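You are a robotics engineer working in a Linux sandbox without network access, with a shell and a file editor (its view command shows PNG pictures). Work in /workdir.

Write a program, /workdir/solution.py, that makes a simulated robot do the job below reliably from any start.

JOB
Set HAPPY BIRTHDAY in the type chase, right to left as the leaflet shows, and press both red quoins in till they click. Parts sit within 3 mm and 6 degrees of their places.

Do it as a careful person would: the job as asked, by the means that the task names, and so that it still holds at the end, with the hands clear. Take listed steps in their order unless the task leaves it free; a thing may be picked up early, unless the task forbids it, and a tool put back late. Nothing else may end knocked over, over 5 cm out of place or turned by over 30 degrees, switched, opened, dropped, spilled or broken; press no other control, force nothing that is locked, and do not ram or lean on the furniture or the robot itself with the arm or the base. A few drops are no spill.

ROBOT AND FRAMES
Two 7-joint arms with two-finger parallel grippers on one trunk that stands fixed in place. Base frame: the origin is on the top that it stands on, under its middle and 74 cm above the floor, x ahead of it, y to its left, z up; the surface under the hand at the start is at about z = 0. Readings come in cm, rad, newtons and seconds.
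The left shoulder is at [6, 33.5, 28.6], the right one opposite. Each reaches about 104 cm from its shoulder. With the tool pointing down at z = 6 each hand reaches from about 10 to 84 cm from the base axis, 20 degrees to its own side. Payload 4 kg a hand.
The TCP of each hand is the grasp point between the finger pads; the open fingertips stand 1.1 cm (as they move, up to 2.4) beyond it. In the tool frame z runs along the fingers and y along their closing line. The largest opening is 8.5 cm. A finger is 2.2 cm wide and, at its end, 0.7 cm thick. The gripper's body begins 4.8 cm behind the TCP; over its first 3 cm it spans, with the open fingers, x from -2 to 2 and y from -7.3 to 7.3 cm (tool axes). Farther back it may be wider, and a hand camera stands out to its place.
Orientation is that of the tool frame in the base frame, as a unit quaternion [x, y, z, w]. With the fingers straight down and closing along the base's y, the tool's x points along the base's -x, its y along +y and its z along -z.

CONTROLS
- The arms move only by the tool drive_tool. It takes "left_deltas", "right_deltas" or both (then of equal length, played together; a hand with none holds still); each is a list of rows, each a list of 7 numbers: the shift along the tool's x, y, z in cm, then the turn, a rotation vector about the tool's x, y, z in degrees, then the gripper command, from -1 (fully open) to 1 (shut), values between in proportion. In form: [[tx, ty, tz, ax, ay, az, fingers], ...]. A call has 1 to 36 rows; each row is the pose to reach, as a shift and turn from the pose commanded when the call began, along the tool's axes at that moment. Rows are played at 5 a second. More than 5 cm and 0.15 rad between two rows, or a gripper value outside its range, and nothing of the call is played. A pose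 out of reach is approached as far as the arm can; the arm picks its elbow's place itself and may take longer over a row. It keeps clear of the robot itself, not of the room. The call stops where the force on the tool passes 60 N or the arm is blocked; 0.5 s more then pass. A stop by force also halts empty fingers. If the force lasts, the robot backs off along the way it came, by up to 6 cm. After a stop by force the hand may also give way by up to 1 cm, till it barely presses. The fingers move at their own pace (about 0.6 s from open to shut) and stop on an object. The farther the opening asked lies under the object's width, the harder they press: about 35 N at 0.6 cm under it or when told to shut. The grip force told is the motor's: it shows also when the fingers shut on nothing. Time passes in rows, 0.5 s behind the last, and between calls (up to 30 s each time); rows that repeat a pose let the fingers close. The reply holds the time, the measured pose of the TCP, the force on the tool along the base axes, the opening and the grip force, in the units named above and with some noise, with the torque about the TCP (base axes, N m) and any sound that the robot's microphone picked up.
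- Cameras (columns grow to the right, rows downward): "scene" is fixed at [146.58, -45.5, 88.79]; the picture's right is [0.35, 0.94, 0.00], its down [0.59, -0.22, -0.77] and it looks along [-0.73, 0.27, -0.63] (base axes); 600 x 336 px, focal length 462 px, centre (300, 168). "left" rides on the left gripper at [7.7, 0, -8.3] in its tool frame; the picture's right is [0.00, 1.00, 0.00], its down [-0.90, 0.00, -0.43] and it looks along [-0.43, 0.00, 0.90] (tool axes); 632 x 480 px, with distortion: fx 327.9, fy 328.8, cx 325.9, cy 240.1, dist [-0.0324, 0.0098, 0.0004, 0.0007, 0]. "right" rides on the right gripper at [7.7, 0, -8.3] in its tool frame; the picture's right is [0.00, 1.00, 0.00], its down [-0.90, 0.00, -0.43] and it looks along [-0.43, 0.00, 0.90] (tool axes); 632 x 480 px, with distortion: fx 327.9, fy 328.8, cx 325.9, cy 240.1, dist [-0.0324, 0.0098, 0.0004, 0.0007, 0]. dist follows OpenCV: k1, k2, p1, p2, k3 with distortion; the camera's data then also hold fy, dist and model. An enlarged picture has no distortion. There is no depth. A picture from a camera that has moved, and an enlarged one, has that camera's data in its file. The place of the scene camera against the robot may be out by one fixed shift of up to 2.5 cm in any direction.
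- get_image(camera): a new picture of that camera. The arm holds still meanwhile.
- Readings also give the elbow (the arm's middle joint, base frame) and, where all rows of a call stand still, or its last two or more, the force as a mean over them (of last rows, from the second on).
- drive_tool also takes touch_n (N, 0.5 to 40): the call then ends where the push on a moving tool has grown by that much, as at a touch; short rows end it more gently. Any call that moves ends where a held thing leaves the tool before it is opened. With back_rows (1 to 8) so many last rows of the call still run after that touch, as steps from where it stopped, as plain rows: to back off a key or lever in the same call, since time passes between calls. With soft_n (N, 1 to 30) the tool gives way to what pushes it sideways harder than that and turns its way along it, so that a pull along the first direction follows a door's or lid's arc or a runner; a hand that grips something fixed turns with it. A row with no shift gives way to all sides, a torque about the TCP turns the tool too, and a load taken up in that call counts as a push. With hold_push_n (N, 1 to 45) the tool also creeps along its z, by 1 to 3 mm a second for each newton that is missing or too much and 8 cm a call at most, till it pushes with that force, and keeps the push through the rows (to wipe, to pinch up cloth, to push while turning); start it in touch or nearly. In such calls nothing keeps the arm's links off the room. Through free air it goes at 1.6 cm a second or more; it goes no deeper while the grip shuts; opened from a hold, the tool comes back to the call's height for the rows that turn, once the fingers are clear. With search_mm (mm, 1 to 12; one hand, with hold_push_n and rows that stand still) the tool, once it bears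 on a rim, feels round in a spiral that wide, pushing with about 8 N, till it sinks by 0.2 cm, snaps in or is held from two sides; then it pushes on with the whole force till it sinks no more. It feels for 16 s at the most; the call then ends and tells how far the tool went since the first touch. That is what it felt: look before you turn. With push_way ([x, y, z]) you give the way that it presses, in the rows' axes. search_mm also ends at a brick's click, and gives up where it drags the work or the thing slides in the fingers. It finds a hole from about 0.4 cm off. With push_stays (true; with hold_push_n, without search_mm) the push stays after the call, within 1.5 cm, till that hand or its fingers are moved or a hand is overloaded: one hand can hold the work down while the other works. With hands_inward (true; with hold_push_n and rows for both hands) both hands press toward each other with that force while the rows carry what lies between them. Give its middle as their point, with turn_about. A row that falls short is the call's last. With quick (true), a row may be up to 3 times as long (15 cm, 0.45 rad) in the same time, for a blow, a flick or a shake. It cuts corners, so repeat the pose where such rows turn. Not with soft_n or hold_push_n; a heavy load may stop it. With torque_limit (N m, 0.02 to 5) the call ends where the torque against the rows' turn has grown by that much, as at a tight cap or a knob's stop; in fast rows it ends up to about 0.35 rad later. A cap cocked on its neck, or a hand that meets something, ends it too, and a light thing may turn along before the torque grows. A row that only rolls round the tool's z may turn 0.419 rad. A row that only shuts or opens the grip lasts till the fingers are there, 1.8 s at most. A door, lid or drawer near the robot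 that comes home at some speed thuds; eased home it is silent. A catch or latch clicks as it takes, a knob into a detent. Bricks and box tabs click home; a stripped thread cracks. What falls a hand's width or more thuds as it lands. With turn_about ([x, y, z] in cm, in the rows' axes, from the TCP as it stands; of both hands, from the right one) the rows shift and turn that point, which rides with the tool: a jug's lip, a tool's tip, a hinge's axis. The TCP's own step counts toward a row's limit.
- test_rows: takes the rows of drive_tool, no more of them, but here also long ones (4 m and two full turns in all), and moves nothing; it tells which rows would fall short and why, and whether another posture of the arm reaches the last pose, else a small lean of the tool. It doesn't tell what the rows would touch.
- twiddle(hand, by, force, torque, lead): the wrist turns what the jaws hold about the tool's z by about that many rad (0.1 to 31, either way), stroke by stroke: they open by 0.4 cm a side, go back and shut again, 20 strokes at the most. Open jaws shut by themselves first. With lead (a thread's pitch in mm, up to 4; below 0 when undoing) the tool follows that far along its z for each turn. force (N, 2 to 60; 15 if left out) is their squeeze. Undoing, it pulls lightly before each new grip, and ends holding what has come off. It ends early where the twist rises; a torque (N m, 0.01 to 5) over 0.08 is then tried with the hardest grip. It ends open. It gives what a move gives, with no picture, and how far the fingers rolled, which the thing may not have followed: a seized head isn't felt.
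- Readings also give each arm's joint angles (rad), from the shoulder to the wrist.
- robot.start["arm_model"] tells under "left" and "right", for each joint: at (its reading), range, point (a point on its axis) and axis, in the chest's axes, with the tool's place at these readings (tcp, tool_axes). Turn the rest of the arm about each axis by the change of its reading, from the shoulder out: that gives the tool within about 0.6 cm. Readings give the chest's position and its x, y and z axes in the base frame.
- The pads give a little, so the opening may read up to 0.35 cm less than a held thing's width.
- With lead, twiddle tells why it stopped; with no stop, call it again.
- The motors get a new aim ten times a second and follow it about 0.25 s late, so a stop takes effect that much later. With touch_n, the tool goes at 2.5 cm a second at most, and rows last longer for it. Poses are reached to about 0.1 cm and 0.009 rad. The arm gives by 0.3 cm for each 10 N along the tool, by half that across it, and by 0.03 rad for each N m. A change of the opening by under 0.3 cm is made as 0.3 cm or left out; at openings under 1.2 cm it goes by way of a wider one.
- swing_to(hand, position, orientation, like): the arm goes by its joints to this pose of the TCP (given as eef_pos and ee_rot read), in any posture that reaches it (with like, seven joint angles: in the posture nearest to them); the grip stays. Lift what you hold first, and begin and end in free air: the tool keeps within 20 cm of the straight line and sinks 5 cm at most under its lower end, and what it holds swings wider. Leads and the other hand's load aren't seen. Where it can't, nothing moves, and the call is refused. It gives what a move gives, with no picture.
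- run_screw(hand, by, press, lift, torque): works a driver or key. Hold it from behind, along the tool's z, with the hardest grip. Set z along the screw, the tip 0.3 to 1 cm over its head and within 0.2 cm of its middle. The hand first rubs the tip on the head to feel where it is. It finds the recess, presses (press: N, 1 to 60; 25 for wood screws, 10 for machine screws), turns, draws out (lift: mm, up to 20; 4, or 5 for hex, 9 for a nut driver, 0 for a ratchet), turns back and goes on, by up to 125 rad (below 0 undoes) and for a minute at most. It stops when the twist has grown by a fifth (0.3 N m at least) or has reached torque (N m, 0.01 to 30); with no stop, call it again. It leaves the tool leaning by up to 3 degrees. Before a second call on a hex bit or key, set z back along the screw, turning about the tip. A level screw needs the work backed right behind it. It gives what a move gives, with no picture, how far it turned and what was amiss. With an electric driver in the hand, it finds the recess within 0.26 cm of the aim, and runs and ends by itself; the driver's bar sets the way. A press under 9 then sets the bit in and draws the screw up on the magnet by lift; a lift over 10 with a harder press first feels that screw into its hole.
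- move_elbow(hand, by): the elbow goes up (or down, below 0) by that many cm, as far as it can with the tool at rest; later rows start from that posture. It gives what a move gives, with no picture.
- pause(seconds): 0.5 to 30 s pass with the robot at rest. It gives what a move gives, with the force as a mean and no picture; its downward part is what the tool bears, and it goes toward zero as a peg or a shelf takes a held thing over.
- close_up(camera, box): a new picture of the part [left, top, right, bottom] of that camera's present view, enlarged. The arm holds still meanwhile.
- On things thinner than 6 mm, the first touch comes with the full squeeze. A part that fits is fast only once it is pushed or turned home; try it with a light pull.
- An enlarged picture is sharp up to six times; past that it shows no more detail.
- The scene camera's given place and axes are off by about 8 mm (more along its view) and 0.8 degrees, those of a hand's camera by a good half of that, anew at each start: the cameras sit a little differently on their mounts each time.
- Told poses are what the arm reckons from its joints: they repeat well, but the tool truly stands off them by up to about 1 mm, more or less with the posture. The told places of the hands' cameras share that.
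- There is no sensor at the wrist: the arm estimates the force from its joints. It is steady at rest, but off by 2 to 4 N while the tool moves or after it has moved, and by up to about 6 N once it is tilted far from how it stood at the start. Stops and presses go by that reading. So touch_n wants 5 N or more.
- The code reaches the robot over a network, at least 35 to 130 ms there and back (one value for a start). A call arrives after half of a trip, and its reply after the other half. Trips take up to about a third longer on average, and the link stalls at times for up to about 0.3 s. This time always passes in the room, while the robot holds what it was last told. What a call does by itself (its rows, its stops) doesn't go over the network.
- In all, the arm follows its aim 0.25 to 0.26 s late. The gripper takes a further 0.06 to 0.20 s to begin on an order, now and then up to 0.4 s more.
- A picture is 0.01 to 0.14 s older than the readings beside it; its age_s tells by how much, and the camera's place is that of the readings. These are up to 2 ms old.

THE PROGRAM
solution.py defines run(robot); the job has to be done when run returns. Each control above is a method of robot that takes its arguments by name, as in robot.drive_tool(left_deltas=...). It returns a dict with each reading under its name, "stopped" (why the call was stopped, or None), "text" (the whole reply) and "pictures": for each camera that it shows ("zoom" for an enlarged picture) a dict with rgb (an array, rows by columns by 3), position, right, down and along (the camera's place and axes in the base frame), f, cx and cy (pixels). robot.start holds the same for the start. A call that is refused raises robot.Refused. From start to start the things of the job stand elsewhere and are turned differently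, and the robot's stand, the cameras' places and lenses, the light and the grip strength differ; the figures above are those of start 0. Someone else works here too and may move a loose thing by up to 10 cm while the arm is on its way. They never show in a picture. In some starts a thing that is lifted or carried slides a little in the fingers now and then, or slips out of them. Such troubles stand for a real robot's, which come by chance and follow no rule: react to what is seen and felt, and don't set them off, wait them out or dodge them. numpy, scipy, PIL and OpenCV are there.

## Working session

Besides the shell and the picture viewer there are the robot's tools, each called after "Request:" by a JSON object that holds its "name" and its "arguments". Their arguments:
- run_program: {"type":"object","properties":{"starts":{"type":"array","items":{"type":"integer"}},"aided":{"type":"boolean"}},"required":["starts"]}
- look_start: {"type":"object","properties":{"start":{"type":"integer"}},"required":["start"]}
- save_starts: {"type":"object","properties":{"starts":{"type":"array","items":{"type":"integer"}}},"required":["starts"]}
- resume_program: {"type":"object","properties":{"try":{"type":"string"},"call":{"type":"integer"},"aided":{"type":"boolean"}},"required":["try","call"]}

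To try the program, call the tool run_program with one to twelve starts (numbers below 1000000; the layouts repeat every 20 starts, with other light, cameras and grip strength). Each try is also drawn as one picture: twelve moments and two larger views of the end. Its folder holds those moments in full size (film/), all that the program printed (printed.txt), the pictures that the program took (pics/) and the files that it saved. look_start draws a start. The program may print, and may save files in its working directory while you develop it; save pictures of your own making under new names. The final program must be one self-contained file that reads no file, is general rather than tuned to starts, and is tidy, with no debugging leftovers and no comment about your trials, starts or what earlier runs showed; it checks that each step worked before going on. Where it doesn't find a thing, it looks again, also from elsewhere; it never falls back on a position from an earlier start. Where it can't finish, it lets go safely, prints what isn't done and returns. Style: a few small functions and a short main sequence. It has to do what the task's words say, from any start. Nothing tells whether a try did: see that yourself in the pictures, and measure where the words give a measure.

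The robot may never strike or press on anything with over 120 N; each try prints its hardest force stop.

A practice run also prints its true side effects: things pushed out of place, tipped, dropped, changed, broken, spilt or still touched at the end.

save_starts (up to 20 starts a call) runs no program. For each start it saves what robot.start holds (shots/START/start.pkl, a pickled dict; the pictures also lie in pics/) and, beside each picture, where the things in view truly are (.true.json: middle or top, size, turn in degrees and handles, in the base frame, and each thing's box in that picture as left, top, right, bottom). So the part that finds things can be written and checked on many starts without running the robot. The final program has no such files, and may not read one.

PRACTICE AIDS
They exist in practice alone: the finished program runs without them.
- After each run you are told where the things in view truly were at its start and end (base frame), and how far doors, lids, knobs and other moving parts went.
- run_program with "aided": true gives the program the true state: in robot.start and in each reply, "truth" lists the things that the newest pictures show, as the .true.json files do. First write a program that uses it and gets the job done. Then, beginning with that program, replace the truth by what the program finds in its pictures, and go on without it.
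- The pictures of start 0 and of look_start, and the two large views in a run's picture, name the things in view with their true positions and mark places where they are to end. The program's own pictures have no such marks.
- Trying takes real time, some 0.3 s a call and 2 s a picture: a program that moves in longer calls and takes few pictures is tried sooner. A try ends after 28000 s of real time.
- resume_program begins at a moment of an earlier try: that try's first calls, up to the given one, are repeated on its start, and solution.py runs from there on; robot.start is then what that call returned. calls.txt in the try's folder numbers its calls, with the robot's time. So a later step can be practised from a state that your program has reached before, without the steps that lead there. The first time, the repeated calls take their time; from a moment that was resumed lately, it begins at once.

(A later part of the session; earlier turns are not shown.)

Request:
{"name": "run_program", "arguments": {"starts": [1,4,7,10,15,19], "aided": true}}

```text
start 1: the program ran to its end; ended at 4127 s after 2162 calls; force stops 0; side effects: none; picture: runs/020_start1/film.png
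truly, at the start (base frame, cm): wooden letter h block middle [52.3, 6.9, 1.2], turned 109.0 degrees; wooden letter a block middle [83.9, -0.9, 1.2], turned -59.0 degrees; wooden letter p block middle [28.3, 16.6, 1.2], turned 29.0 degrees; wooden letter p block middle [26.8, 8.3, 1.2], turned 175.0 degrees; wooden letter y block middle [65.5, 4.1, 1.2], turned -1.0 degrees; wooden letter b block middle [79.6, -18.2, 1.2], turned 57.0 degrees; wooden letter i block middle [28.3, -17.5, 1.2], turned -103.0 degrees; wooden letter r block middle [82.7, 5.9, 1.2], turned -55.0 degrees; wooden letter t block middle [38.5, 2.4, 1.2], turned -120.0 degrees; wooden letter h block middle [67.2, -15.0, 1.2], turned 74.0 degrees; wooden letter d block middle [30.4, -3.2, 1.2], turned -103.0 degrees; wooden letter a block middle [59.0, 9.0, 1.2], turned -90.0 degrees; wooden letter y block middle [34.9, -8.7, 1.2], turned -123.0 degrees; red quoin middle [55.4, -29.3, 1.0], turned 138.0 degrees; red quoin middle [73.4, -16.2, 1.0], turned 130.0 degrees; type leaflet middle [54.2, 25.6, 13.3], turned 12.0 degrees
truly, at the end (base frame, cm): wooden letter h block middle [55.9, -8.8, 2.0], turned 0.0 degrees; wooden letter a block middle [57.8, -3.2, 2.0], turned 0.0 degrees; wooden letter p block middle [55.9, -3.2, 2.0], turned 0.0 degrees; wooden letter p block middle [54.2, -3.2, 2.0], turned 0.0 degrees; wooden letter y block middle [65.5, 4.1, 1.2], turned -1.0 degrees; wooden letter b block middle [62.2, -8.8, 2.0], turned 0.0 degrees; wooden letter i block middle [60.8, -8.8, 2.0], turned 0.0 degrees; wooden letter r block middle [59.4, -8.8, 2.0], turned 0.0 degrees; wooden letter t block middle [57.7, -8.8, 2.0], turned 0.0 degrees; wooden letter h block middle [59.7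, -3.2, 2.0], turned 0.0 degrees; wooden letter d block middle [54.0, -8.8, 2.0], turned 0.0 degrees; wooden letter a block middle [59.0, 9.0, 1.2], turned -90.0 degrees; wooden letter y block middle [52.4, -3.2, 2.0], turned 0.0 degrees; red quoin middle [50.4, -3.2, 1.8], turned 180.0 degrees; red quoin middle [73.4, -16.2, 1.0], turned 130.0 degrees; wooden letter e block middle [72.3, -11.9, 1.2], turned 2.0 degrees
 the fingers (on purpose) [63.63 -3.99  9.16]
[ 477  744.1   517]   TRUTH [('h block', [48.0, -18.0, 0.9], 59.0, 90), ('p block', [63.8, -4.2, 2.6], 103.0, 90), ('h block', [59.7, -3.2, 2.0], 0.0, 0)]
[1252 2243.1  1554] TROUBLE the part slipped out of the fingers (on purpose) [54.44 -3.43  9.07]
[1254 2244.7  1556]   TRUTH [('h block', [48.1, -17.9, 0.9], 59.0, 90), ('a block', [57.7, -3.2, 2.0], 0.0, 0), ('p block', [55.9, -3.2, 2.0], 0.0, 0), ('p block', [52.7, -5.7, 2.6], 125.0, 90)]
[1782 3266.1  2252] TROUBLE the part slipped out of the fingers (on purpose) [62.19 -8.2   9.06]
[1784 3267.7  2253]   TRUTH [('b block', [61.0, -8.7, 2.4], -7.0, 34)]
[1793 3279.6  2261] TROUBLE the fingers met something on the way down [60.96 -9.4   5.64]
[1802 3291.9  2270] TROUBLE the fingers met something on the way down [60.99 -9.47  5.71]
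[1914 3456.1  2405] TROUBLE the part slipped out of the fingers (on purpose) [58.68 -5.55  9.08]
[1916 3457.7  2406]   TRUTH [('a block', [57.8, -3.2, 2.0], 0.0, 0), ('p block', [55.9, -3.2, 2.0], 0.0, 0), ('p block', [54.3, -3.2, 2.0], 0.0, 0), ('b block', [62.2, -8.8, 2.0], 0.0, 0), ('i block',
[1998 3593.7  2496] TROUBLE the part slipped out of the fingers (on purpose) [50.81 -9.38  9.06]
[2000 3595.3  2497]   TRUTH []
[2041 3657.9  2541] TROUBLE the part slipped out of the fingers (on purpose) [55.3  -8.77  9.06]
[2043 3659.6  2542]   TRUTH [('h block', [55.9, -8.8, 2.0], 0.0, 0), ('r block', [59.4, -8.8, 2.0], 0.0, 0), ('t block', [57.7, -8.8, 2.0], 0.0, 0), ('d block', [48.4, -11.1, 3.0], 172.0, 90)]
[2111 3776.5  2676] TROUBLE no way was found to take the A [53.75 -8.86  9.28]
[2117 3813.3  2738] TROUBLE no way was found to take the A [59.59 -8.61 17.01]
[2122 3848.0  2803] TROUBLE no way was found to take the A [59.7  -8.62 17.02]
[2127 3883.0  2872] TROUBLE no way was found to take the A [59.65 -8.56 17.01]
[2132 3917.8  2943] TROUBLE no way was found to take the A [59.68 -8.62 17.02]
[2137 3952.7  3015] TROUBLE no way was found to take the A [59.63 -8.51 17.02]
[2142 3987.6  3085] TROUBLE no way was found to take the A [59.63 -8.52 17.  ]
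[2147 4022.8  3154] TROUBLE no way was found to take the A [59.7  -8.58 17.01]
[2152 4057.5  3220] TROUBLE no way was found to take the A [59.7  -8.59 17.05]
[2157 4092.3  3286] TROUBLE no way was found to take the A [59.61 -8.54 16.95]
[2162 4127.1  3354] TROUBLE no way was found to take the A [59.66 -8.57 17.03]
Not done: no way was found to take the A
[2162 4127.1  3354] END [6, 6] 1

start 4: the program ran to its end; ended at 4603 s after 3018 calls; force stops 0; side effects: none; picture: runs/020_start4/film.png
truly, at the start (base frame, cm): wooden letter h block middle [43.9, -16.0, 1.2], turned 46.0 degrees; wooden letter a block middle [39.7, -28.2, 1.2], turned 144.0 degrees; wooden letter p block middle [18.7, -14.4, 1.2], turned -128.0 degrees; wooden letter p block middle [34.1, 28.5, 1.2], turned -134.0 degrees; wooden letter y block middle [17.5, -9.7, 1.2], turned -136.0 degrees; wooden letter b block middle [34.7, -29.3, 1.2], turned 78.0 degrees; wooden letter i block middle [16.1, 27.3, 1.2], turned 161.0 degrees; wooden letter r block middle [8.6, -11.5, 1.2], turned -4.0 degrees; wooden letter t block middle [34.7, 11.3, 1.2], turned -41.0 degrees; wooden letter h block middle [20.7, -36.7, 1.2], turned -129.0 degrees; wooden letter d block middle [16.1, 16.3, 1.2], turned 143.0 degrees; wooden letter a block middle [11.0, 5.3, 1.2], turned -7.0 degrees; wooden letter y block middle [22.6, 12.2, 1.2], turned 27.0 degrees; red quoin middle [14.0, -16.2, 1.0], turned -109.0 degrees; red quoin middle [14.3, -28.9, 1.0], turned -109.0 degrees; type leaflet middle [59.7, -4.0, 13.3], turned -91.0 degrees
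truly, at the end (base frame, cm): wooden letter h block middle [43.9, -16.0, 1.2], turned 46.0 degrees; wooden letter a block middle [39.7, -28.2, 1.2], turned 144.0 degrees; wooden letter p block middle [31.8, -9.3, 2.0], turned -90.0 degrees; wooden letter p block middle [31.8, -10.9, 2.0], turned -90.0 degrees; wooden letter y block middle [39.9, -8.0, 1.2], turned 172.0 degrees; wooden letter b block middle [40.0, -22.0, 1.2], turned 74.0 degrees; wooden letter i block middle [16.1, 27.3, 1.2], turned 161.0 degrees; wooden letter r block middle [8.6, -11.5, 1.2], turned -4.0 degrees; wooden letter t block middle [34.7, 11.3, 1.2], turned -41.0 degrees; wooden letter h block middle [31.8, -14.7, 2.0], turned -90.0 degrees; wooden letter d block middle [16.1, 16.3, 1.2], turned 143.0 degrees; wooden letter a block middle [31.8, -12.8, 2.0], turned -90.0 degrees; wooden letter y block middle [31.8, -7.4, 2.0], turned -90.0 degrees; red quoin middle [31.8, -5.4, 1.8], turned 90.0 degrees; red quoin middle [14.3, -28.9, 1.0], turned -109.0 degrees; wooden letter e block middle [23.1, -27.3, 1.2], turned -88.0 degrees
[ 165  256.7   196] TROUBLE the part slipped out of the fingers (on purpose) [32.67 -7.22  9.06]
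[ 167  258.2   197]   TRUTH [('p block', [31.8, -9.2, 2.0], -91.0, 0), ('p block', [31.8, -10.9, 2.0], -90.0, 0), ('y block', [32.1, -5.9, 2.3], 170.0, 90)]
[ 602  977.2   695] TROUBLE the B couldn't be taken upright [ 40.04 -22.01   8.4 ]
[ 844 1343.7   998] TROUBLE the B couldn't be taken upright [ 39.98 -22.03   8.36]
[1085 1708.7  1300] TROUBLE the B couldn't be taken upright [ 40.02 -21.99   8.38]
[1326 2071.5  1590] TROUBLE the B couldn't be taken upright [ 39.99 -21.99   8.34]
[1567 2432.8  1875] TROUBLE the B couldn't be taken upright [ 39.95 -21.98   8.35]
[1809 2792.6  2148] TROUBLE the B couldn't be taken upright [ 39.97 -22.03   8.36]
[2051 3154.7  2456] TROUBLE the B couldn't be taken upright [ 40.   -22.01   8.36]
[2293 3518.2  2737] TROUBLE the B couldn't be taken upright [ 39.97 -21.99   8.41]
[2534 3880.6  3041] TROUBLE the B couldn't be taken upright [ 40.06 -22.01   8.43]
[2776 4241.0  3351] TROUBLE the B couldn't be taken upright [ 40.07 -21.99   8.38]
[3018 4603.5  3657] TROUBLE the B couldn't be taken upright [ 40.02 -22.03   8.39]
Not done: the B couldn't be taken upright
[3018 4603.5  3657] END [6, 0] 1

start 7: the program ran to its end; ended at 1515 s after 890 calls; force stops 1, the hardest at 112 N; side effects: none; picture: runs/020_start7/film.png
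truly, at the start (base frame, cm): wooden letter h block middle [56.9, -26.5, 1.2], turned 96.0 degrees; wooden letter a block middle [66.2, 6.4, 1.2], turned 97.0 degrees; wooden letter p block middle [19.2, -4.5, 1.2], turned -176.0 degrees; wooden letter p block middle [59.4, 6.9, 1.2], turned 139.0 degrees; wooden letter y block middle [81.0, -6.6, 1.2], turned -28.0 degrees; wooden letter b block middle [66.7, 1.6, 1.2], turned -166.0 degrees; wooden letter i block middle [43.0, -7.1, 1.2], turned 157.0 degrees; wooden letter r block middle [77.4, 0.6, 1.2], turned -92.0 degrees; wooden letter t block middle [36.0, 2.9, 1.2], turned 83.0 degrees; wooden letter h block middle [86.6, -8.8, 1.2], turned -115.0 degrees; wooden letter d block middle [40.9, 0.6, 1.2], turned -31.0 degrees; wooden letter a block middle [52.8, 7.3, 1.2], turned -34.0 degrees; wooden letter y block middle [26.3, -7.0, 1.2], turned -161.0 degrees; red quoin middle [72.1, -4.7, 1.0], turned -26.0 degrees; red quoin middle [68.6, -27.6, 1.0], turned 130.0 degrees; type leaflet middle [58.7, 22.2, 13.3], turned -2.0 degrees
truly, at the end (base frame, cm): wooden letter h block middle [53.4, -18.1, 1.2], turned -107.0 degrees; wooden letter a block middle [66.2, 6.4, 1.2], turned 97.0 degrees; wooden letter p block middle [19.2, -4.5, 1.2], turned -176.0 degrees; wooden letter p block middle [59.4, 6.9, 1.2], turned 139.0 degrees; wooden letter y block middle [81.0, -6.6, 1.2], turned -28.0 degrees; wooden letter b block middle [66.7, 1.6, 1.2], turned -166.0 degrees; wooden letter i block middle [43.0, -7.1, 1.2], turned 157.0 degrees; wooden letter r block middle [77.4, 0.6, 1.2], turned -92.0 degrees; wooden letter t block middle [36.0, 2.9, 1.2], turned 83.0 degrees; wooden letter h block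 middle [59.7, -3.2, 2.0], turned 0.0 degrees; wooden letter d block middle [40.9, 0.6, 1.2], turned -31.0 degrees; wooden letter a block middle [51.0, -24.5, 1.0], turned 135.0 degrees; wooden letter y block middle [26.3, -7.0, 1.2], turned -161.0 degrees; red quoin middle [72.1, -4.7, 1.0], turned -26.0 degrees; red quoin middle [68.6, -27.6, 1.0], turned 130.0 degrees; wooden letter e block middle [72.3, -11.9, 1.2], turned 2.0 degrees
[  66  101.2    81] TROUBLE the part slipped out of the fingers [59.48 -3.51  9.13]
[  68  102.7    82]   TRUTH [('h block', [57.7, -3.2, 2.6], 27.0, 72)]
[ 451  789.9   533] TROUBLE the part slipped out of the fingers (on purpose) [57.02 -3.59  9.07]
[ 453  791.5   534]   TRUTH [('h block', [55.8, -17.8, 1.2], 45.0, 90), ('h block', [59.7, -3.2, 2.0], 0.0, 0), ('a block', [56.8, -3.3, 2.4], 2.0, 38)]
[ 463  804.7   544] TROUBLE the fingers met something on the way down [57.05 -3.82  5.42]
[ 473  818.2   553] TROUBLE the fingers met something on the way down [57.02 -4.03  5.51]
[ 483  832.0   564] TROUBLE the fingers met something on the way down [57.69 -3.87  5.72]
[ 493  846.0   574] TROUBLE the fingers met something on the way down [56.36 -4.01  5.86]
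[ 503  859.8   584] TROUBLE the fingers met something on the way down [56.47 -3.9   5.69]
[ 677 1177.0   803] TROUBLE the part slipped out of the fingers [ 55.98 -17.99   7.63]
[ 679 1178.6   805]   TRUTH [('h block', [52.6, -15.9, 0.9], 51.0, 90), ('a block', [56.8, -3.3, 2.4], 0.0, 38)]
[ 692 1195.7   818] TROUBLE the fingers met something on the way down [57.01 -4.    5.33]
[ 702 1210.2   829] TROUBLE the fingers met something on the way down [56.95 -3.86  5.21]
[ 714 1226.0   840] TROUBLE the part slipped out of the fingers [56.63 -3.44  5.73]
[ 716 1227.6   841]   TRUTH [('h block', [52.9, -16.7, 0.9], 62.0, 90), ('h block', [59.7, -3.2, 2.0], 0.0, 0), ('a block', [49.1, -27.0, 1.0], 144.0, 90)]
[ 888 1513.2  1049] TROUBLE the part slipped out of the fingers [ 50.06 -26.01   4.47]
[ 890 1514.7  1050]   TRUTH [('a block', [51.0, -24.5, 1.0], 135.0, 90)]
Not done: the part slipped out of the fingers
[ 890 1514.7  1050] END [1, 0] 0

start 10: the program did not end by itself; ended at 40243 s after 22847 calls; force stops 0; side effects: none; picture: runs/020_start10/film.png
truly, at the start (base frame, cm): wooden letter h block middle [29.9, 9.4, 1.2], turned -54.0 degrees; wooden letter a block middle [78.4, -28.2, 1.2], turned 96.0 degrees; wooden letter p block middle [62.9, 3.6, 1.2], turned 49.0 degrees; wooden letter p block middle [22.2, -14.3, 1.2], turned 88.0 degrees; wooden letter y block middle [85.0, -5.9, 1.2], turned 72.0 degrees; wooden letter b block middle [67.5, -11.2, 1.2], turned 112.0 degrees; wooden letter i block middle [41.6, -22.7, 1.2], turned 64.0 degrees; wooden letter r block middle [70.3, -0.8, 1.2], turned -12.0 degrees; wooden letter t block middle [54.0, -21.9, 1.2], turned -137.0 degrees; wooden letter h block middle [56.9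, 6.9, 1.2], turned 160.0 degrees; wooden letter d block middle [37.9, 4.0, 1.2], turned -110.0 degrees; wooden letter a block middle [32.5, -3.8, 1.2], turned 29.0 degrees; wooden letter y block middle [21.8, 2.0, 1.2], turned 13.0 degrees; red quoin middle [69.5, 5.6, 1.0], turned 60.0 degrees; red quoin middle [78.3, -7.1, 1.0], turned 130.0 degrees; type leaflet middle [62.7, 21.2, 13.3], turned -3.0 degrees
truly, at the end (base frame, cm): wooden letter h block middle [59.7, -3.2, 2.0], turned 0.0 degrees; wooden letter a block middle [78.4, -28.2, 1.2], turned 96.0 degrees; wooden letter p block middle [48.0, 5.9, 0.8], turned -64.0 degrees; wooden letter p block middle [55.9, -3.2, 2.0], turned 0.0 degrees; wooden letter y block middle [85.0, -5.9, 1.2], turned 72.0 degrees; wooden letter b block middle [67.5, -11.2, 1.2], turned 112.0 degrees; wooden letter i block middle [41.6, -22.7, 1.2], turned 64.0 degrees; wooden letter r block middle [70.3, -0.8, 1.2], turned -12.0 degrees; wooden letter t block middle [54.0, -21.9, 1.2], turned -137.0 degrees; wooden letter h block middle [56.9, 6.9, 1.2], turned 160.0 degrees; wooden letter d block middle [37.9, 4.0, 1.2], turned -110.0 degrees; wooden letter a block middle [57.8, -3.2, 2.0], turned 0.0 degrees; wooden letter y block middle [21.8, 2.0, 1.2], turned 13.0 degrees; red quoin middle [69.5, 5.6, 1.0], turned 60.0 degrees; red quoin middle [78.3, -7.1, 1.0], turned 130.0 degrees; type leaflet middle [62.8, 21.3, 13.3], turned -3.0 degrees
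[  68   93.7    77] TROUBLE the part slipped out of the fingers (on purpose) [ 47.38 -10.54   9.06]
[  70   95.2    78]   TRUTH [('h block', [47.9, -9.0, 2.5], -23.0, 69)]
[ 253  425.9   304] TROUBLE the part slipped out of the fingers (on purpose) [56.11 -3.13  9.09]
[ 255  427.5   305]   TRUTH [('h block', [59.7, -3.2, 2.0], 0.0, 0), ('p block', [54.8, 4.1, 0.8], -22.0, 90), ('a block', [57.8, -3.2, 2.0], 0.0, 0)]
[2797 5345.1  3559] TROUBLE no P was found [47.97  5.98  8.33]
[5316 9862.6  6666] TROUBLE no P was found [47.98  6.01  8.44]
[7836 14346.3  9547] TROUBLE no P was found [47.98  6.    8.39]
[10352 18802.3 12504] TROUBLE no P was found [47.99  6.    8.36]
[12802 23036.0 15294] TROUBLE no P was found [47.98  5.99  8.36]
[15254 27241.0 18361] TROUBLE no P was found [48.    6.05  8.34]
[17711 31466.0 21478] TROUBLE no P was found [47.98  6.06  8.33]
[20173 35694.3 24297] TROUBLE no P was found [48.01  6.01  8.39]
[22624 39884.6 27696] TROUBLE no P was found [47.97  5.98  8.35]

start 15: the program ran to its end; ended at 4986 s after 3356 calls; force stops 0; side effects: none; picture: runs/020_start15/film.png
truly, at the start (base frame, cm): wooden letter h block middle [46.8, -23.1, 1.2], turned -98.0 degrees; wooden letter a block middle [85.6, -12.3, 1.2], turned 158.0 degrees; wooden letter p block middle [34.2, -0.3, 1.2], turned 39.0 degrees; wooden letter p block middle [50.2, 7.0, 1.2], turned -142.0 degrees; wooden letter y block middle [75.5, 14.1, 1.2], turned 50.0 degrees; wooden letter b block middle [49.5, -13.8, 1.2], turned -37.0 degrees; wooden letter i block middle [54.6, -19.9, 1.2], turned 174.0 degrees; wooden letter r block middle [67.9, 7.3, 1.2], turned 66.0 degrees; wooden letter t block middle [31.5, -18.9, 1.2], turned -148.0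 degrees; wooden letter h block middle [73.8, -4.1, 1.2], turned 73.0 degrees; wooden letter d block middle [55.6, 3.3, 1.2], turned 38.0 degrees; wooden letter a block middle [21.6, 12.8, 1.2], turned -9.0 degrees; wooden letter y block middle [27.3, -0.8, 1.2], turned 178.0 degrees; red quoin middle [73.1, 1.2, 1.0], turned -26.0 degrees; red quoin middle [81.9, -19.8, 1.0], turned -31.0 degrees; type leaflet middle [51.3, 23.3, 13.3], turned 0.0 degrees
truly, at the end (base frame, cm): wooden letter h block middle [59.7, -3.2, 2.0], turned 0.0 degrees; wooden letter a block middle [85.6, -12.3, 1.2], turned 158.0 degrees; wooden letter p block middle [54.2, -3.2, 2.0], turned -1.0 degrees; wooden letter p block middle [55.9, -3.2, 2.0], turned 0.0 degrees; wooden letter y block middle [52.4, -3.2, 2.0], turned -1.0 degrees; wooden letter b block middle [49.5, -13.8, 1.2], turned -37.0 degrees; wooden letter i block middle [54.6, -19.9, 1.2], turned 174.0 degrees; wooden letter r block middle [67.9, 7.3, 1.2], turned 66.0 degrees; wooden letter t block middle [31.5, -18.9, 1.2], turned -148.0 degrees; wooden letter h block middle [73.8, -4.1, 1.2], turned 73.0 degrees; wooden letter d block middle [56.9, 4.2, 1.2], turned 58.0 degrees; wooden letter a block middle [57.8, -3.2, 2.0], turned 0.0 degrees; wooden letter y block middle [44.0, 7.9, 1.2], turned -135.0 degrees; red quoin middle [38.2, 4.2, 1.2], turned 12.0 degrees; red quoin middle [81.9, -19.8, 1.0], turned -31.0 degrees; wooden letter n block middle [26.3, -12.2, 1.2], turned -1.0 degrees
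, 0), ('a block', [57.8, -3.2, 2.0], 0.0, 0)]
[ 151  194.6   155] TROUBLE the part wasn't gripped squarely [58.74 -6.17  5.74]
[ 234  350.1   263] TROUBLE the part slipped out of the fingers [ 61.55 -13.95   8.55]
[ 236  351.7   264]   TRUTH [('p block', [59.9, -14.4, 1.2], -174.0, 0)]
[ 300  440.1   331] TROUBLE the part slipped out of the fingers (on purpose) [ 60.09 -11.57   9.11]
[ 302  441.7   332]   TRUTH []
[ 343  501.3   379] TROUBLE the part slipped out of the fingers (on purpose) [51.09 -2.14  9.12]
[ 345  502.9   380]   TRUTH [('p block', [54.3, -3.2, 2.0], 0.0, 0), ('p block', [55.9, -3.2, 2.0], 0.0, 0), ('y block', [51.2, 4.1, 1.2], -130.0, 90)]
[ 551  839.2   615] TROUBLE the part slipped out of the fingers [43.86  5.93  7.7 ]
[ 553  840.8   617]   TRUTH [('y block', [43.6, 5.4, 1.2], -128.0, 90)]
[ 903 1376.2  1017] TROUBLE the part slipped out of the fingers (on purpose) [52.4  -2.03  9.11]
[ 905 1377.8  1018]   TRUTH [('p block', [54.2, -3.2, 2.0], -1.0, 0), ('p block', [55.9, -3.2, 2.0], 0.0, 0), ('y block', [52.4, -3.2, 2.0], -1.0, 0), ('y block', [43.9, 6.0, 1.2], -136.0, 90), ('red 
[1184 1785.9  1316] TROUBLE the quoin couldn't be taken upright [38.23  3.6   8.19]
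[1387 2094.5  1533] TROUBLE the part slipped out of the fingers [38.19  4.03  8.2 ]
[1389 2096.1  1535]   TRUTH [('y block', [44.0, 6.0, 1.2], -135.0, 90), ('red quoin', [38.1, 7.4, 1.2], 17.0, 90)]
[1686 2522.6  1844] TROUBLE the quoin couldn't be taken upright [38.74  8.22  7.98]
[1711 2559.8  1869] TROUBLE the part slipped out of the fingers [44.11  5.9   7.65]
[1713 2561.4  1871]   TRUTH [('y block', [44.3, 5.7, 1.2], -134.0, 90), ('red quoin', [37.8, 7.9, 1.2], 15.0, 90)]
[2109 3153.6  2281] TROUBLE the quoin couldn't be taken upright [37.84  8.41  8.23]
[2368 3529.1  2543] TROUBLE the quoin couldn't be taken upright [38.39  8.12  8.19]
[2636 3919.4  2824] TROUBLE the quoin couldn't be taken upright [38.22  5.3   7.95]
[2719 4049.4  2920] TROUBLE the part slipped out of the fingers [43.86  7.89  7.64]
[2721 4051.0  2922]   TRUTH [('y block', [43.9, 7.9, 1.2], -138.0, 90), ('red quoin', [38.0, 6.0, 1.2], 14.0, 90)]
[3120 4635.8  3373] TROUBLE the quoin couldn't be taken upright [37.92  4.44  8.18]
[3354 4984.5  3635] TROUBLE the part slipped out of the fingers [38.2   4.38  8.2 ]
[3356 4986.1  3636]   TRUTH [('y block', [44.0, 7.9, 1.2], -135.0, 90), ('red quoin', [38.2, 4.2, 1.2], 12.0, 90)]
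Not done: the part slipped out of the fingers
[3356 4986.1  3636] END [5, 0] 0

start 19: the program ran to its end; ended at 8245 s after 5116 calls; force stops 0; side effects: none; picture: runs/020_start19/film.png
truly, at the start (base frame, cm): wooden letter h block middle [56.3, -3.1, 1.2], turned 24.0 degrees; wooden letter a block middle [43.2, -3.2, 1.2], turned 160.0 degrees; wooden letter p block middle [79.4, 4.2, 1.2], turned -88.0 degrees; wooden letter p block middle [66.6, -10.3, 1.2], turned -57.0 degrees; wooden letter y block middle [49.6, 21.5, 1.2], turned 97.0 degrees; wooden letter b block middle [40.3, 7.2, 1.2], turned 64.0 degrees; wooden letter i block middle [61.5, -3.6, 1.2], turned -169.0 degrees; wooden letter r block middle [33.0, -6.5, 1.2], turned -125.0 degrees; wooden letter t block middle [73.5, 4.4, 1.2], turned 52.0 degrees; wooden letter h block middle [27.7, -2.4, 1.2], turned 135.0 degrees; wooden letter d block middle [73.5, 18.0, 1.2], turned -69.0 degrees; wooden letter a block middle [66.0, 26.4, 1.2], turned 39.0 degrees; wooden letter y block middle [78.3, -7.7, 1.2], turned 88.0 degrees; red quoin middle [38.9, 1.9, 1.0], turned -154.0 degrees; red quoin middle [42.0, 15.9, 1.0], turned 34.0 degrees; wooden letter e block middle [37.7, 11.9, 1.2], turned -178.0 degrees
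truly, at the end (base frame, cm): wooden letter h block middle [50.3, 3.2, 2.0], turned -180.0 degrees; wooden letter a block middle [52.2, 3.2, 2.0], turned -180.0 degrees; wooden letter p block middle [55.7, 3.2, 2.0], turned -180.0 degrees; wooden letter p block middle [54.1, 3.2, 2.0], turned -180.0 degrees; wooden letter y block middle [57.5, 3.2, 2.0], turned -180.0 degrees; wooden letter b block middle [47.8, 8.8, 2.0], turned -179.0 degrees; wooden letter i block middle [61.5, -3.6, 1.2], turned -169.0 degrees; wooden letter r block middle [33.0, -6.5, 1.2], turned -125.0 degrees; wooden letter t block middle [73.5, 4.4, 1.2], turned 52.0 degrees; wooden letter h block middle [50.0, -6.0, 0.9], turned 0.0 degrees; wooden letter d block middle [73.5, 18.0, 1.2], turned -69.0 degrees; wooden letter a block middle [66.0, 26.4, 1.2], turned 39.0 degrees; wooden letter y block middle [78.3, -7.7, 1.2], turned 88.0 degrees; red quoin middle [38.9, 1.9, 1.0], turned -154.0 degrees; red quoin middle [59.6, 3.2, 1.8], turned 0.0 degrees; type leaflet middle [58.8, -24.8, 13.3], turned 180.0 degrees
[  69  100.7    79] TROUBLE the part slipped out of the fingers (on purpose) [49.59  1.2   9.08]
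[  71  102.3    81]   TRUTH [('h block', [48.3, 4.2, 2.7], 102.0, 90)]
[ 177  288.8   202] TROUBLE the part wasn't gripped squarely [49.94 -6.01  2.9 ]
[ 326  501.4   347] TROUBLE the part slipped out of the fingers [57.97 -9.99  8.38]
[ 328  503.0   349]   TRUTH [('h block', [57.5, -7.8, 0.9], 2.0, 90)]
[ 708 1093.4   780] TROUBLE the part slipped out of the fingers (on purpose) [47.13  1.04  9.16]
[ 710 1095.0   782]   TRUTH [('h block', [50.3, 3.2, 2.0], 180.0, 0), ('p block', [52.9, -7.7, 0.8], 16.0, 90), ('h block', [58.0, -9.9, 0.9], 0.0, 90)]
[1297 2041.8  1457] TROUBLE the part slipped out of the fingers [51.98 -7.97  6.59]
[1299 2043.3  1459]   TRUTH [('p block', [56.6, -7.2, 1.2], 169.0, 0), ('h block', [58.1, -9.9, 0.9], 0.0, 90)]
[1518 2376.6  1696] TROUBLE the part slipped out of the fingers [50.   -6.01  4.23]
[1520 2378.2  1697]   TRUTH [('h block', [50.2, -5.8, 0.9], 2.0, 90)]
[1935 3003.9  2123] TROUBLE the part slipped out of the fingers (on purpose) [47.4  10.02  9.11]
[1937 3005.5  2124]   TRUTH [('b block', [47.0, 10.0, 3.0], -180.0, 0), ('h block', [50.0, -6.0, 0.9], 0.0, 90)]
[1947 3017.8  2132] TROUBLE the fingers met something on the way down [47.09 10.46  6.47]
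[2147 3349.2  2403] TROUBLE no way was found to take the I [48.02  8.65  9.36]
[2308 3623.2  2594] TROUBLE no way was found to take the I [49.98 -5.98  8.38]
[2620 4129.7  2970] TROUBLE no way was found to take the I [50.01 -6.01  8.35]
[2932 4638.0  3363] TROUBLE no way was found to take the I [49.98 -6.01  8.39]
[3244 5146.6  3760] TROUBLE no way was found to take the I [49.97 -6.    8.35]
[3556 5664.1  4151] TROUBLE no way was found to take the I [50.02 -6.06  8.4 ]
[3868 6178.5  4550] TROUBLE no way was found to take the I [49.97 -6.02  8.39]
[4180 6696.5  4939] TROUBLE no way was found to take the I [50.   -5.97  8.36]
[4492 7215.2  5340] TROUBLE no way was found to take the I [49.98 -6.    8.38]
[4804 7729.6  5749] TROUBLE no way was found to take the I [50.01 -6.    8.39]
[5116 8245.2  6154] TROUBLE no way was found to take the I [50.01 -6.    8.35]
Not done: no way was found to take the I
[5116 8245.2  6154] END [6, 1] 1
```

```bash
cd /workdir; ls; wc -l src/*.py; cat build.sh
```

```text
__pycache__
build.sh
dev
old
pics
runs
shots
solution.py
src
start0
view
  101 src/a_head.py
  158 src/b_view.py
  161 src/c_find.py
  207 src/d_arm.py
  183 src/e_move.py
  342 src/f_job.py
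   99 src/z_debug.py
 1251 total
#!/bin/bash
# build.sh [final]
cd /workdir
cat src/[a-y]_*.py > dev/sol.py
if [ "$1" = final ]; then cp dev/sol.py solution.py; else cat dev/sol.py src/z_debug.py $1 > solution.py; fi
python3 -m py_compile solution.py && wc -l solution.py
```

```bash
cd /workdir; cat src/a_head.py src/b_view.py
```

```text
"""Set HAPPY BIRTHDAY in the type chase and lock both lines with their quoins.

Lengths are in cm and angles in rad. A pose on the table is (x, y, yaw) in the base frame.
The chase's own x points to its red arrows and its y to the short slot; a block stands
right when its yaw is that of the chase.
"""
import itertools
from collections import namedtuple
from dataclasses import dataclass, replace

import cv2
import numpy as np
from scipy import ndimage
from scipy.optimize import least_squares
from scipy.spatial.transform import Rotation as Rot

# ---------------------------------------------------------------- the things of the job

Line = namedtuple("Line", "names y length")
QUOIN = "quoin"
LINES = (Line((*"HAPPY", QUOIN), 2.8, 11.25), Line((*"BIRTHDAY", QUOIN), -2.8, 16.16))
CHASE_HALF, CHASE_TOP, SLOT_WIDTH, SLOT_FLOOR = np.array([11.0, 6.25]), 1.8, 2.45, 0.8
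LEAFLET_HALF, LEAFLET_TOP, LEAFLET_LEAN = np.array([21.0, 9.65]), 26.5, 0.47
DEPTH, HEIGHT, RELIEF, CHAMFER = 2.4, 2.1, 0.22, 0.25
WIDTHS = {"H": 1.84, "A": 2.04, "P": 1.64, "Y": 1.95, "B": 1.76, "I": 1.0, "R": 1.78, "T": 1.69,
          "D": 1.9, "E": 1.5, "N": 1.97, QUOIN: 2.0}
SIZES = {name: np.array([width, DEPTH, HEIGHT]) for name, width in WIDTHS.items()}
SIZES[QUOIN] -= [0.06, 0.06, 0.1]
SYMMETRIC = ("I", QUOIN)
# Middle lines of each letter's strokes as it prints, as x, y, x, y, ... in mm.
STROKES = {
    "H": ([-5.85, -11, -5.85, 11], [5.85, -11, 5.85, 11], [-5.85, .3, 5.85, .3]),
    "A": ([-7.3, -11, 0, 10.5, 7.3, -11], [-4.5, -3.1, 4.5, -3.1]),
    "P": ([-4.85, -11, -4.85, 11], [-4.85, 7.8, 1.2, 7.8, 3.8, 6.6, 4.8, 3.5, 3.8, .3, 1.2, -1, -4.85, -1]),
    "Y": ([-7.1, 11, 0, -.5, 7.1, 11], [0, -.5, 0, -11]),
    "B": ([-5.4, -11, -5.4, 11], [-5.4, 7.9, 1.5, 7.9, 3.9, 6.8, 4.5, 4.5, 3.6, 1.8, 1, .4, -5.4, .4],
          [1, .4, 4.2, -.8, 5.4, -3.7, 4.5, -6.6, 1.8, -7.9, -5.4, -7.9]),
    "I": ([0, -11, 0, 11],),
    "R": ([-5.7, -11, -5.7, 11], [1, -.6, 6.4, -11],
          [-5.7, 7.9, 1.3, 7.9, 4, 6.7, 4.9, 3.7, 3.8, .7, 1.2, -.6, -5.7, -.6]),
    "T": ([-6, 7.85, 6, 7.85], [0, 7.85, 0, -11]),
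    "D": ([-6, -11, -6, 11], [-6, 7.85, 0, 7.85, 4.2, 5.8, 6, 0, 4.2, -5.8, 0, -7.85, -6, -7.85]),
    "E": ([-4.4, -11, -4.4, 11], [-4.4, 7.85, 4.8, 7.85], [-4.4, .3, 4.4, .3], [-4.4, -7.85, 4.8, -7.85]),
    "N": ([-6.6, -11, -6.6, 11], [6.6, -11, 6.6, 11], [-6, 9.5, 6, -9.5]),
}


@dataclass(eq=False)
class Part:
    """A block or quoin as last seen; name is None for a thing that couldn't be read."""
    name: str
    pose: np.ndarray
    base: float = 0.0
    misfit: float = 1.0
    half: np.ndarray = None

    def __post_init__(self):
        if self.half is None:
            self.half = SIZES[self.name][:2] / 2 if self.name else np.array([1.4, 1.4])


class Trouble(Exception):
    """A step didn't work out."""


# ---------------------------------------------------------------- plane geometry

def spin(yaw):
    return np.array([[np.cos(yaw), -np.sin(yaw)], [np.sin(yaw), np.cos(yaw)]])


def to_world(pose, xy):
    return xy @ spin(pose[2]).T + pose[:2]


def to_local(pose, xy):
    return (xy - pose[:2]) @ spin(pose[2])


def at_height(xy, z):
    return np.concatenate([xy, np.full(np.shape(xy)[:-1], z)[..., None]], -1)


def wrap(angle):
    return (angle + np.pi) % (2 * np.pi) - np.pi


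def apart(a, b):
    return np.linalg.norm(np.asarray(a)[..., :2] - np.asarray(b)[..., :2], axis=-1)


def grid(middle, half, step):
    """Points of a square, indexed by x and then y."""
    ticks = np.arange(-half, half + step / 2, step)
    return np.stack(np.meshgrid(ticks, ticks, indexing="ij"), -1) + middle[:2]


def outside(local, half):
    """How far points lie outside a centred rectangle; negative within."""
    return np.maximum(np.abs(local[..., 0]) - half[0], np.abs(local[..., 1]) - half[1])


# ---------------------------------------------------------------- pictures

def table_colour(rgb):
    pixels = cv2.resize(rgb, None, fx=0.125, fy=0.125, interpolation=cv2.INTER_AREA).reshape(-1, 3).astype(float)
    green = (pixels[:, 1] - np.maximum(pixels[:, 0], pixels[:, 2])) / (pixels.sum(1) + 150)
    return np.median(pixels[green >= np.percentile(green, 90) - 0.008], 0)


class View:
    """A picture in shares of the table's colour. mount corrects the camera's told place and axes."""

    def __init__(self, picture, mount, white=None):
        self.picture = picture
        self.white = table_colour(picture["rgb"]) if white is None else white
        self.colours = (picture["rgb"] / self.white).astype(np.float32)
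        self.remount(mount)

    def remount(self, mount):
        told = Rot.from_matrix(np.column_stack([self.picture[key] for key in ("right", "down", "along")]))
        self.eye = self.picture["position"] + told.apply(mount[:3])
        self.axes = (told * Rot.from_rotvec(mount[3:])).as_matrix()

    def pixels(self, xy, z):
        camera = self.picture
        ray = (at_height(xy, z) - self.eye) @ self.axes
        x, y = np.moveaxis(ray[..., :2] / np.maximum(ray[..., 2:], 1e-3), -1, 0).clip(-2, 2)
        k1, k2, p1, p2, k3 = camera.get("dist", np.zeros(5))
        r2 = x * x + y * y
        swell = 1 + r2 * (k1 + r2 * (k2 + r2 * k3))
        u = x * swell + 2 * p1 * x * y + p2 * (r2 + 2 * x * x)
        v = y * swell + 2 * p2 * x * y + p1 * (r2 + 2 * y * y)
        return np.stack([camera["cx"] + camera["f"] * u, camera["cy"] + camera.get("fy", camera["f"]) * v], -1)

    def shows(self, xy, z, margin=0.0):
        at, border = self.pixels(xy, z), margin * self.scale(xy)[..., None]
        return ((at > border) & (at < self.colours.shape[1::-1] - border)).all(-1)

    def scale(self, xy):
        """Pixels per cm at points of the table."""
        return self.picture["f"] / np.linalg.norm(at_height(xy, HEIGHT) - self.eye, axis=-1)

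    def sample(self, xy, z):
        """Red, green and blue at a sheet of points; black outside the picture."""
        at = (self.pixels(xy, z) - 0.5).astype(np.float32)
        return np.moveaxis(cv2.remap(self.colours, at, None, cv2.INTER_LINEAR), -1, 0)

    def along_rays(self, xy, z, new_z):
        return self.eye[:2] + (xy - self.eye[:2]) * (self.eye[2] - new_z) / (self.eye[2] - z)


def is_table(colours):
    red, green, blue = ndimage.gaussian_filter(colours, (0, 1, 1))
    return (np.abs(red - blue) < 0.12 * green) & (red + blue < 2.11 * green) & (green > 0.33)


def warmth(colours):
    """High on wood and on red; near zero on the table, the chase, ink and the fingers."""
    return colours[0] - colours[2]


# ---------------------------------------------------------------- reading blocks

def letter_distances(name):
    """Distance from the mirrored letter's outline on a 0.2 mm grid, negative on the ink."""
    ink = np.zeros((201, 201), np.uint8)
    for stroke in STROKES[name]:
        points = np.reshape(stroke, (-1, 2))[:, ::-1] * [5, -5] + 100
        cv2.polylines(ink, [np.int32(points * 16)], False, 1, 16, shift=4)
    ink[:, :53] = ink[:, 148:] = 0
    return 0.02 * (ndimage.distance_transform_edt(1 - ink) - ndimage.distance_transform_edt(ink))


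LETTERS = {name: letter_distances(name) for name in STROKES}


def box_outline(top, foot, half):
    """How far rays pass from a box, given where they cross the planes of its top and foot."""
    middle, run = (top + foot) / 2, (top - foot) / 2
    (x, y), (dx, dy) = np.moveaxis(middle, -1, 0), np.moveaxis(run, -1, 0)
    across = (np.abs(x * dy - y * dx) - half[0] * np.abs(dy) - half[1] * np.abs(dx)) / (np.hypot(dx, dy) + 1e-6)
    return np.maximum(outside(np.abs(middle) - np.abs(run), half), across)


def draw_block(view, xy, name, pose, base, blur):
    """The shares that top, two sides, the sides' shading and the letter take of points in the plane of the top."""
    def cover(distance):
        return 0.5 - 0.5 * np.tanh(distance / blur)

    half, height = SIZES[name][:2] / 2, SIZES[name][2]
    top, above = (to_local(pose, view.along_rays(xy, base + HEIGHT, base + height + up)) for up in (0, 1))
    rise = above - top
    face = cover(outside(top, half))
    sides = cover(box_outline(top, top - (height - CHAMFER) * rise, half)) - face
    past = (np.abs(top) - half) * np.abs(rise[..., ::-1])
    flank = cover((past[..., 1] - past[..., 0]) / (np.linalg.norm(rise, axis=-1) + 1e-6))
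    shading = ((np.abs(top) - half) / (height * np.abs(rise) + 1e-6)).max(-1).clip(0, 1)
    ink = np.zeros_like(face)
    if name in LETTERS:
        cells = [np.moveaxis(top + up * rise, -1, 0) * 50 + 100 for up in (0, RELIEF / 2, RELIEF)]
        ink = cover(np.min([ndimage.map_coordinates(LETTERS[name], at, order=1, cval=2) for at in cells], 0))
    return np.stack([face * (1 - ink), sides * flank, sides * (1 - flank), sides * shading, ink], -1)


def patch(view, middle, z, step):
    """Points of a square round a block, and the picture's warmth there."""
    xy = grid(middle, 3.2, 0.04)
    every = round(step / 0.04)
    seen = ndimage.uniform_filter(warmth(view.sample(xy, z)), every | 1)
    return xy[::every, ::every], seen[::every, ::every]


def guess_blocks(view, spot, base, names):
    """The likeliest names and poses for the thing at a spot."""
    xy, seen = patch(view, view.along_rays(spot, base + HEIGHT / 2, base + HEIGHT), base + HEIGHT, 0.16)
    guesses = []
    for name, yaw in itertools.product(names, np.radians(range(0, 360, 15))):
        drawn = draw_block(view, xy[4:-4, 4:-4], name, np.r_[spot, yaw], base, 0.16) @ [1, 0.8, 0.8, -0.2, 0.15]
        scores = cv2.matchTemplate(seen, drawn.astype(np.float32), cv2.TM_CCOEFF_NORMED)
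        cell = np.unravel_index(scores.argmax(), scores.shape)
        guesses.append((scores.max(), name, np.r_[spot + (np.array(cell) - 4) * 0.16, yaw]))
    chosen = []
    for _, name, pose in sorted(guesses, key=lambda guess: -guess[0]):
        if len(chosen) < 5 and not any(name == n and abs(wrap(pose[2] - p[2])) < 0.6 for n, p in chosen):
            chosen.append((name, pose))
    return chosen


def fit_block(view, name, pose, base, top_only=False):
    """Shift and turn a block's drawing until it matches the picture; misfit is the share left unexplained."""
    xy, seen = patch(view, view.along_rays(pose[:2], base + HEIGHT / 2, base + HEIGHT), base + HEIGHT, 0.08)
    top = to_local(pose, xy)
    foot = top if top_only else to_local(pose, view.along_rays(xy, base + HEIGHT, base))
    half = SIZES[name][:2] / 2
    near = outside(top, half) < 0 if top_only else box_outline(top, foot, half) < 0.6
    xy, seen, blur = xy[near], seen[near], np.hypot(0.06, 1.1 / view.scale(pose[:2]))

    def paint(pose):
        shares = np.column_stack([draw_block(view, xy, name, pose, base, blur), np.ones(len(xy))])
        colours = np.linalg.lstsq(shares, seen, rcond=1e-3)[0]
        return shares @ colours - seen, colours[:-1] + colours[-1]

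    fit = least_squares(lambda pose: paint(pose)[0], pose, max_nfev=12, xtol=1e-4)
    face, *_, ink = paint(fit.x)[1]
    misfit = 2 * fit.cost / (len(seen) * seen.var() + 1e-9)
    return Part(name, fit.x, base, misfit if name == QUOIN or ink < face / 2 else 1.0)


def is_red(view, spot, z):
    red, green, _ = view.sample(grid(spot, 0.5, 0.1), z).mean((1, 2))
    return red > 1.9 * green


def read_block(view, spot, base=0.0):
    names = [QUOIN] if is_red(view, spot, base + HEIGHT / 2) else LETTERS
    fits = [fit_block(view, name, pose, base) for name, pose in guess_blocks(view, spot, base, names)]
    return min(fits, key=lambda part: part.misfit)
```

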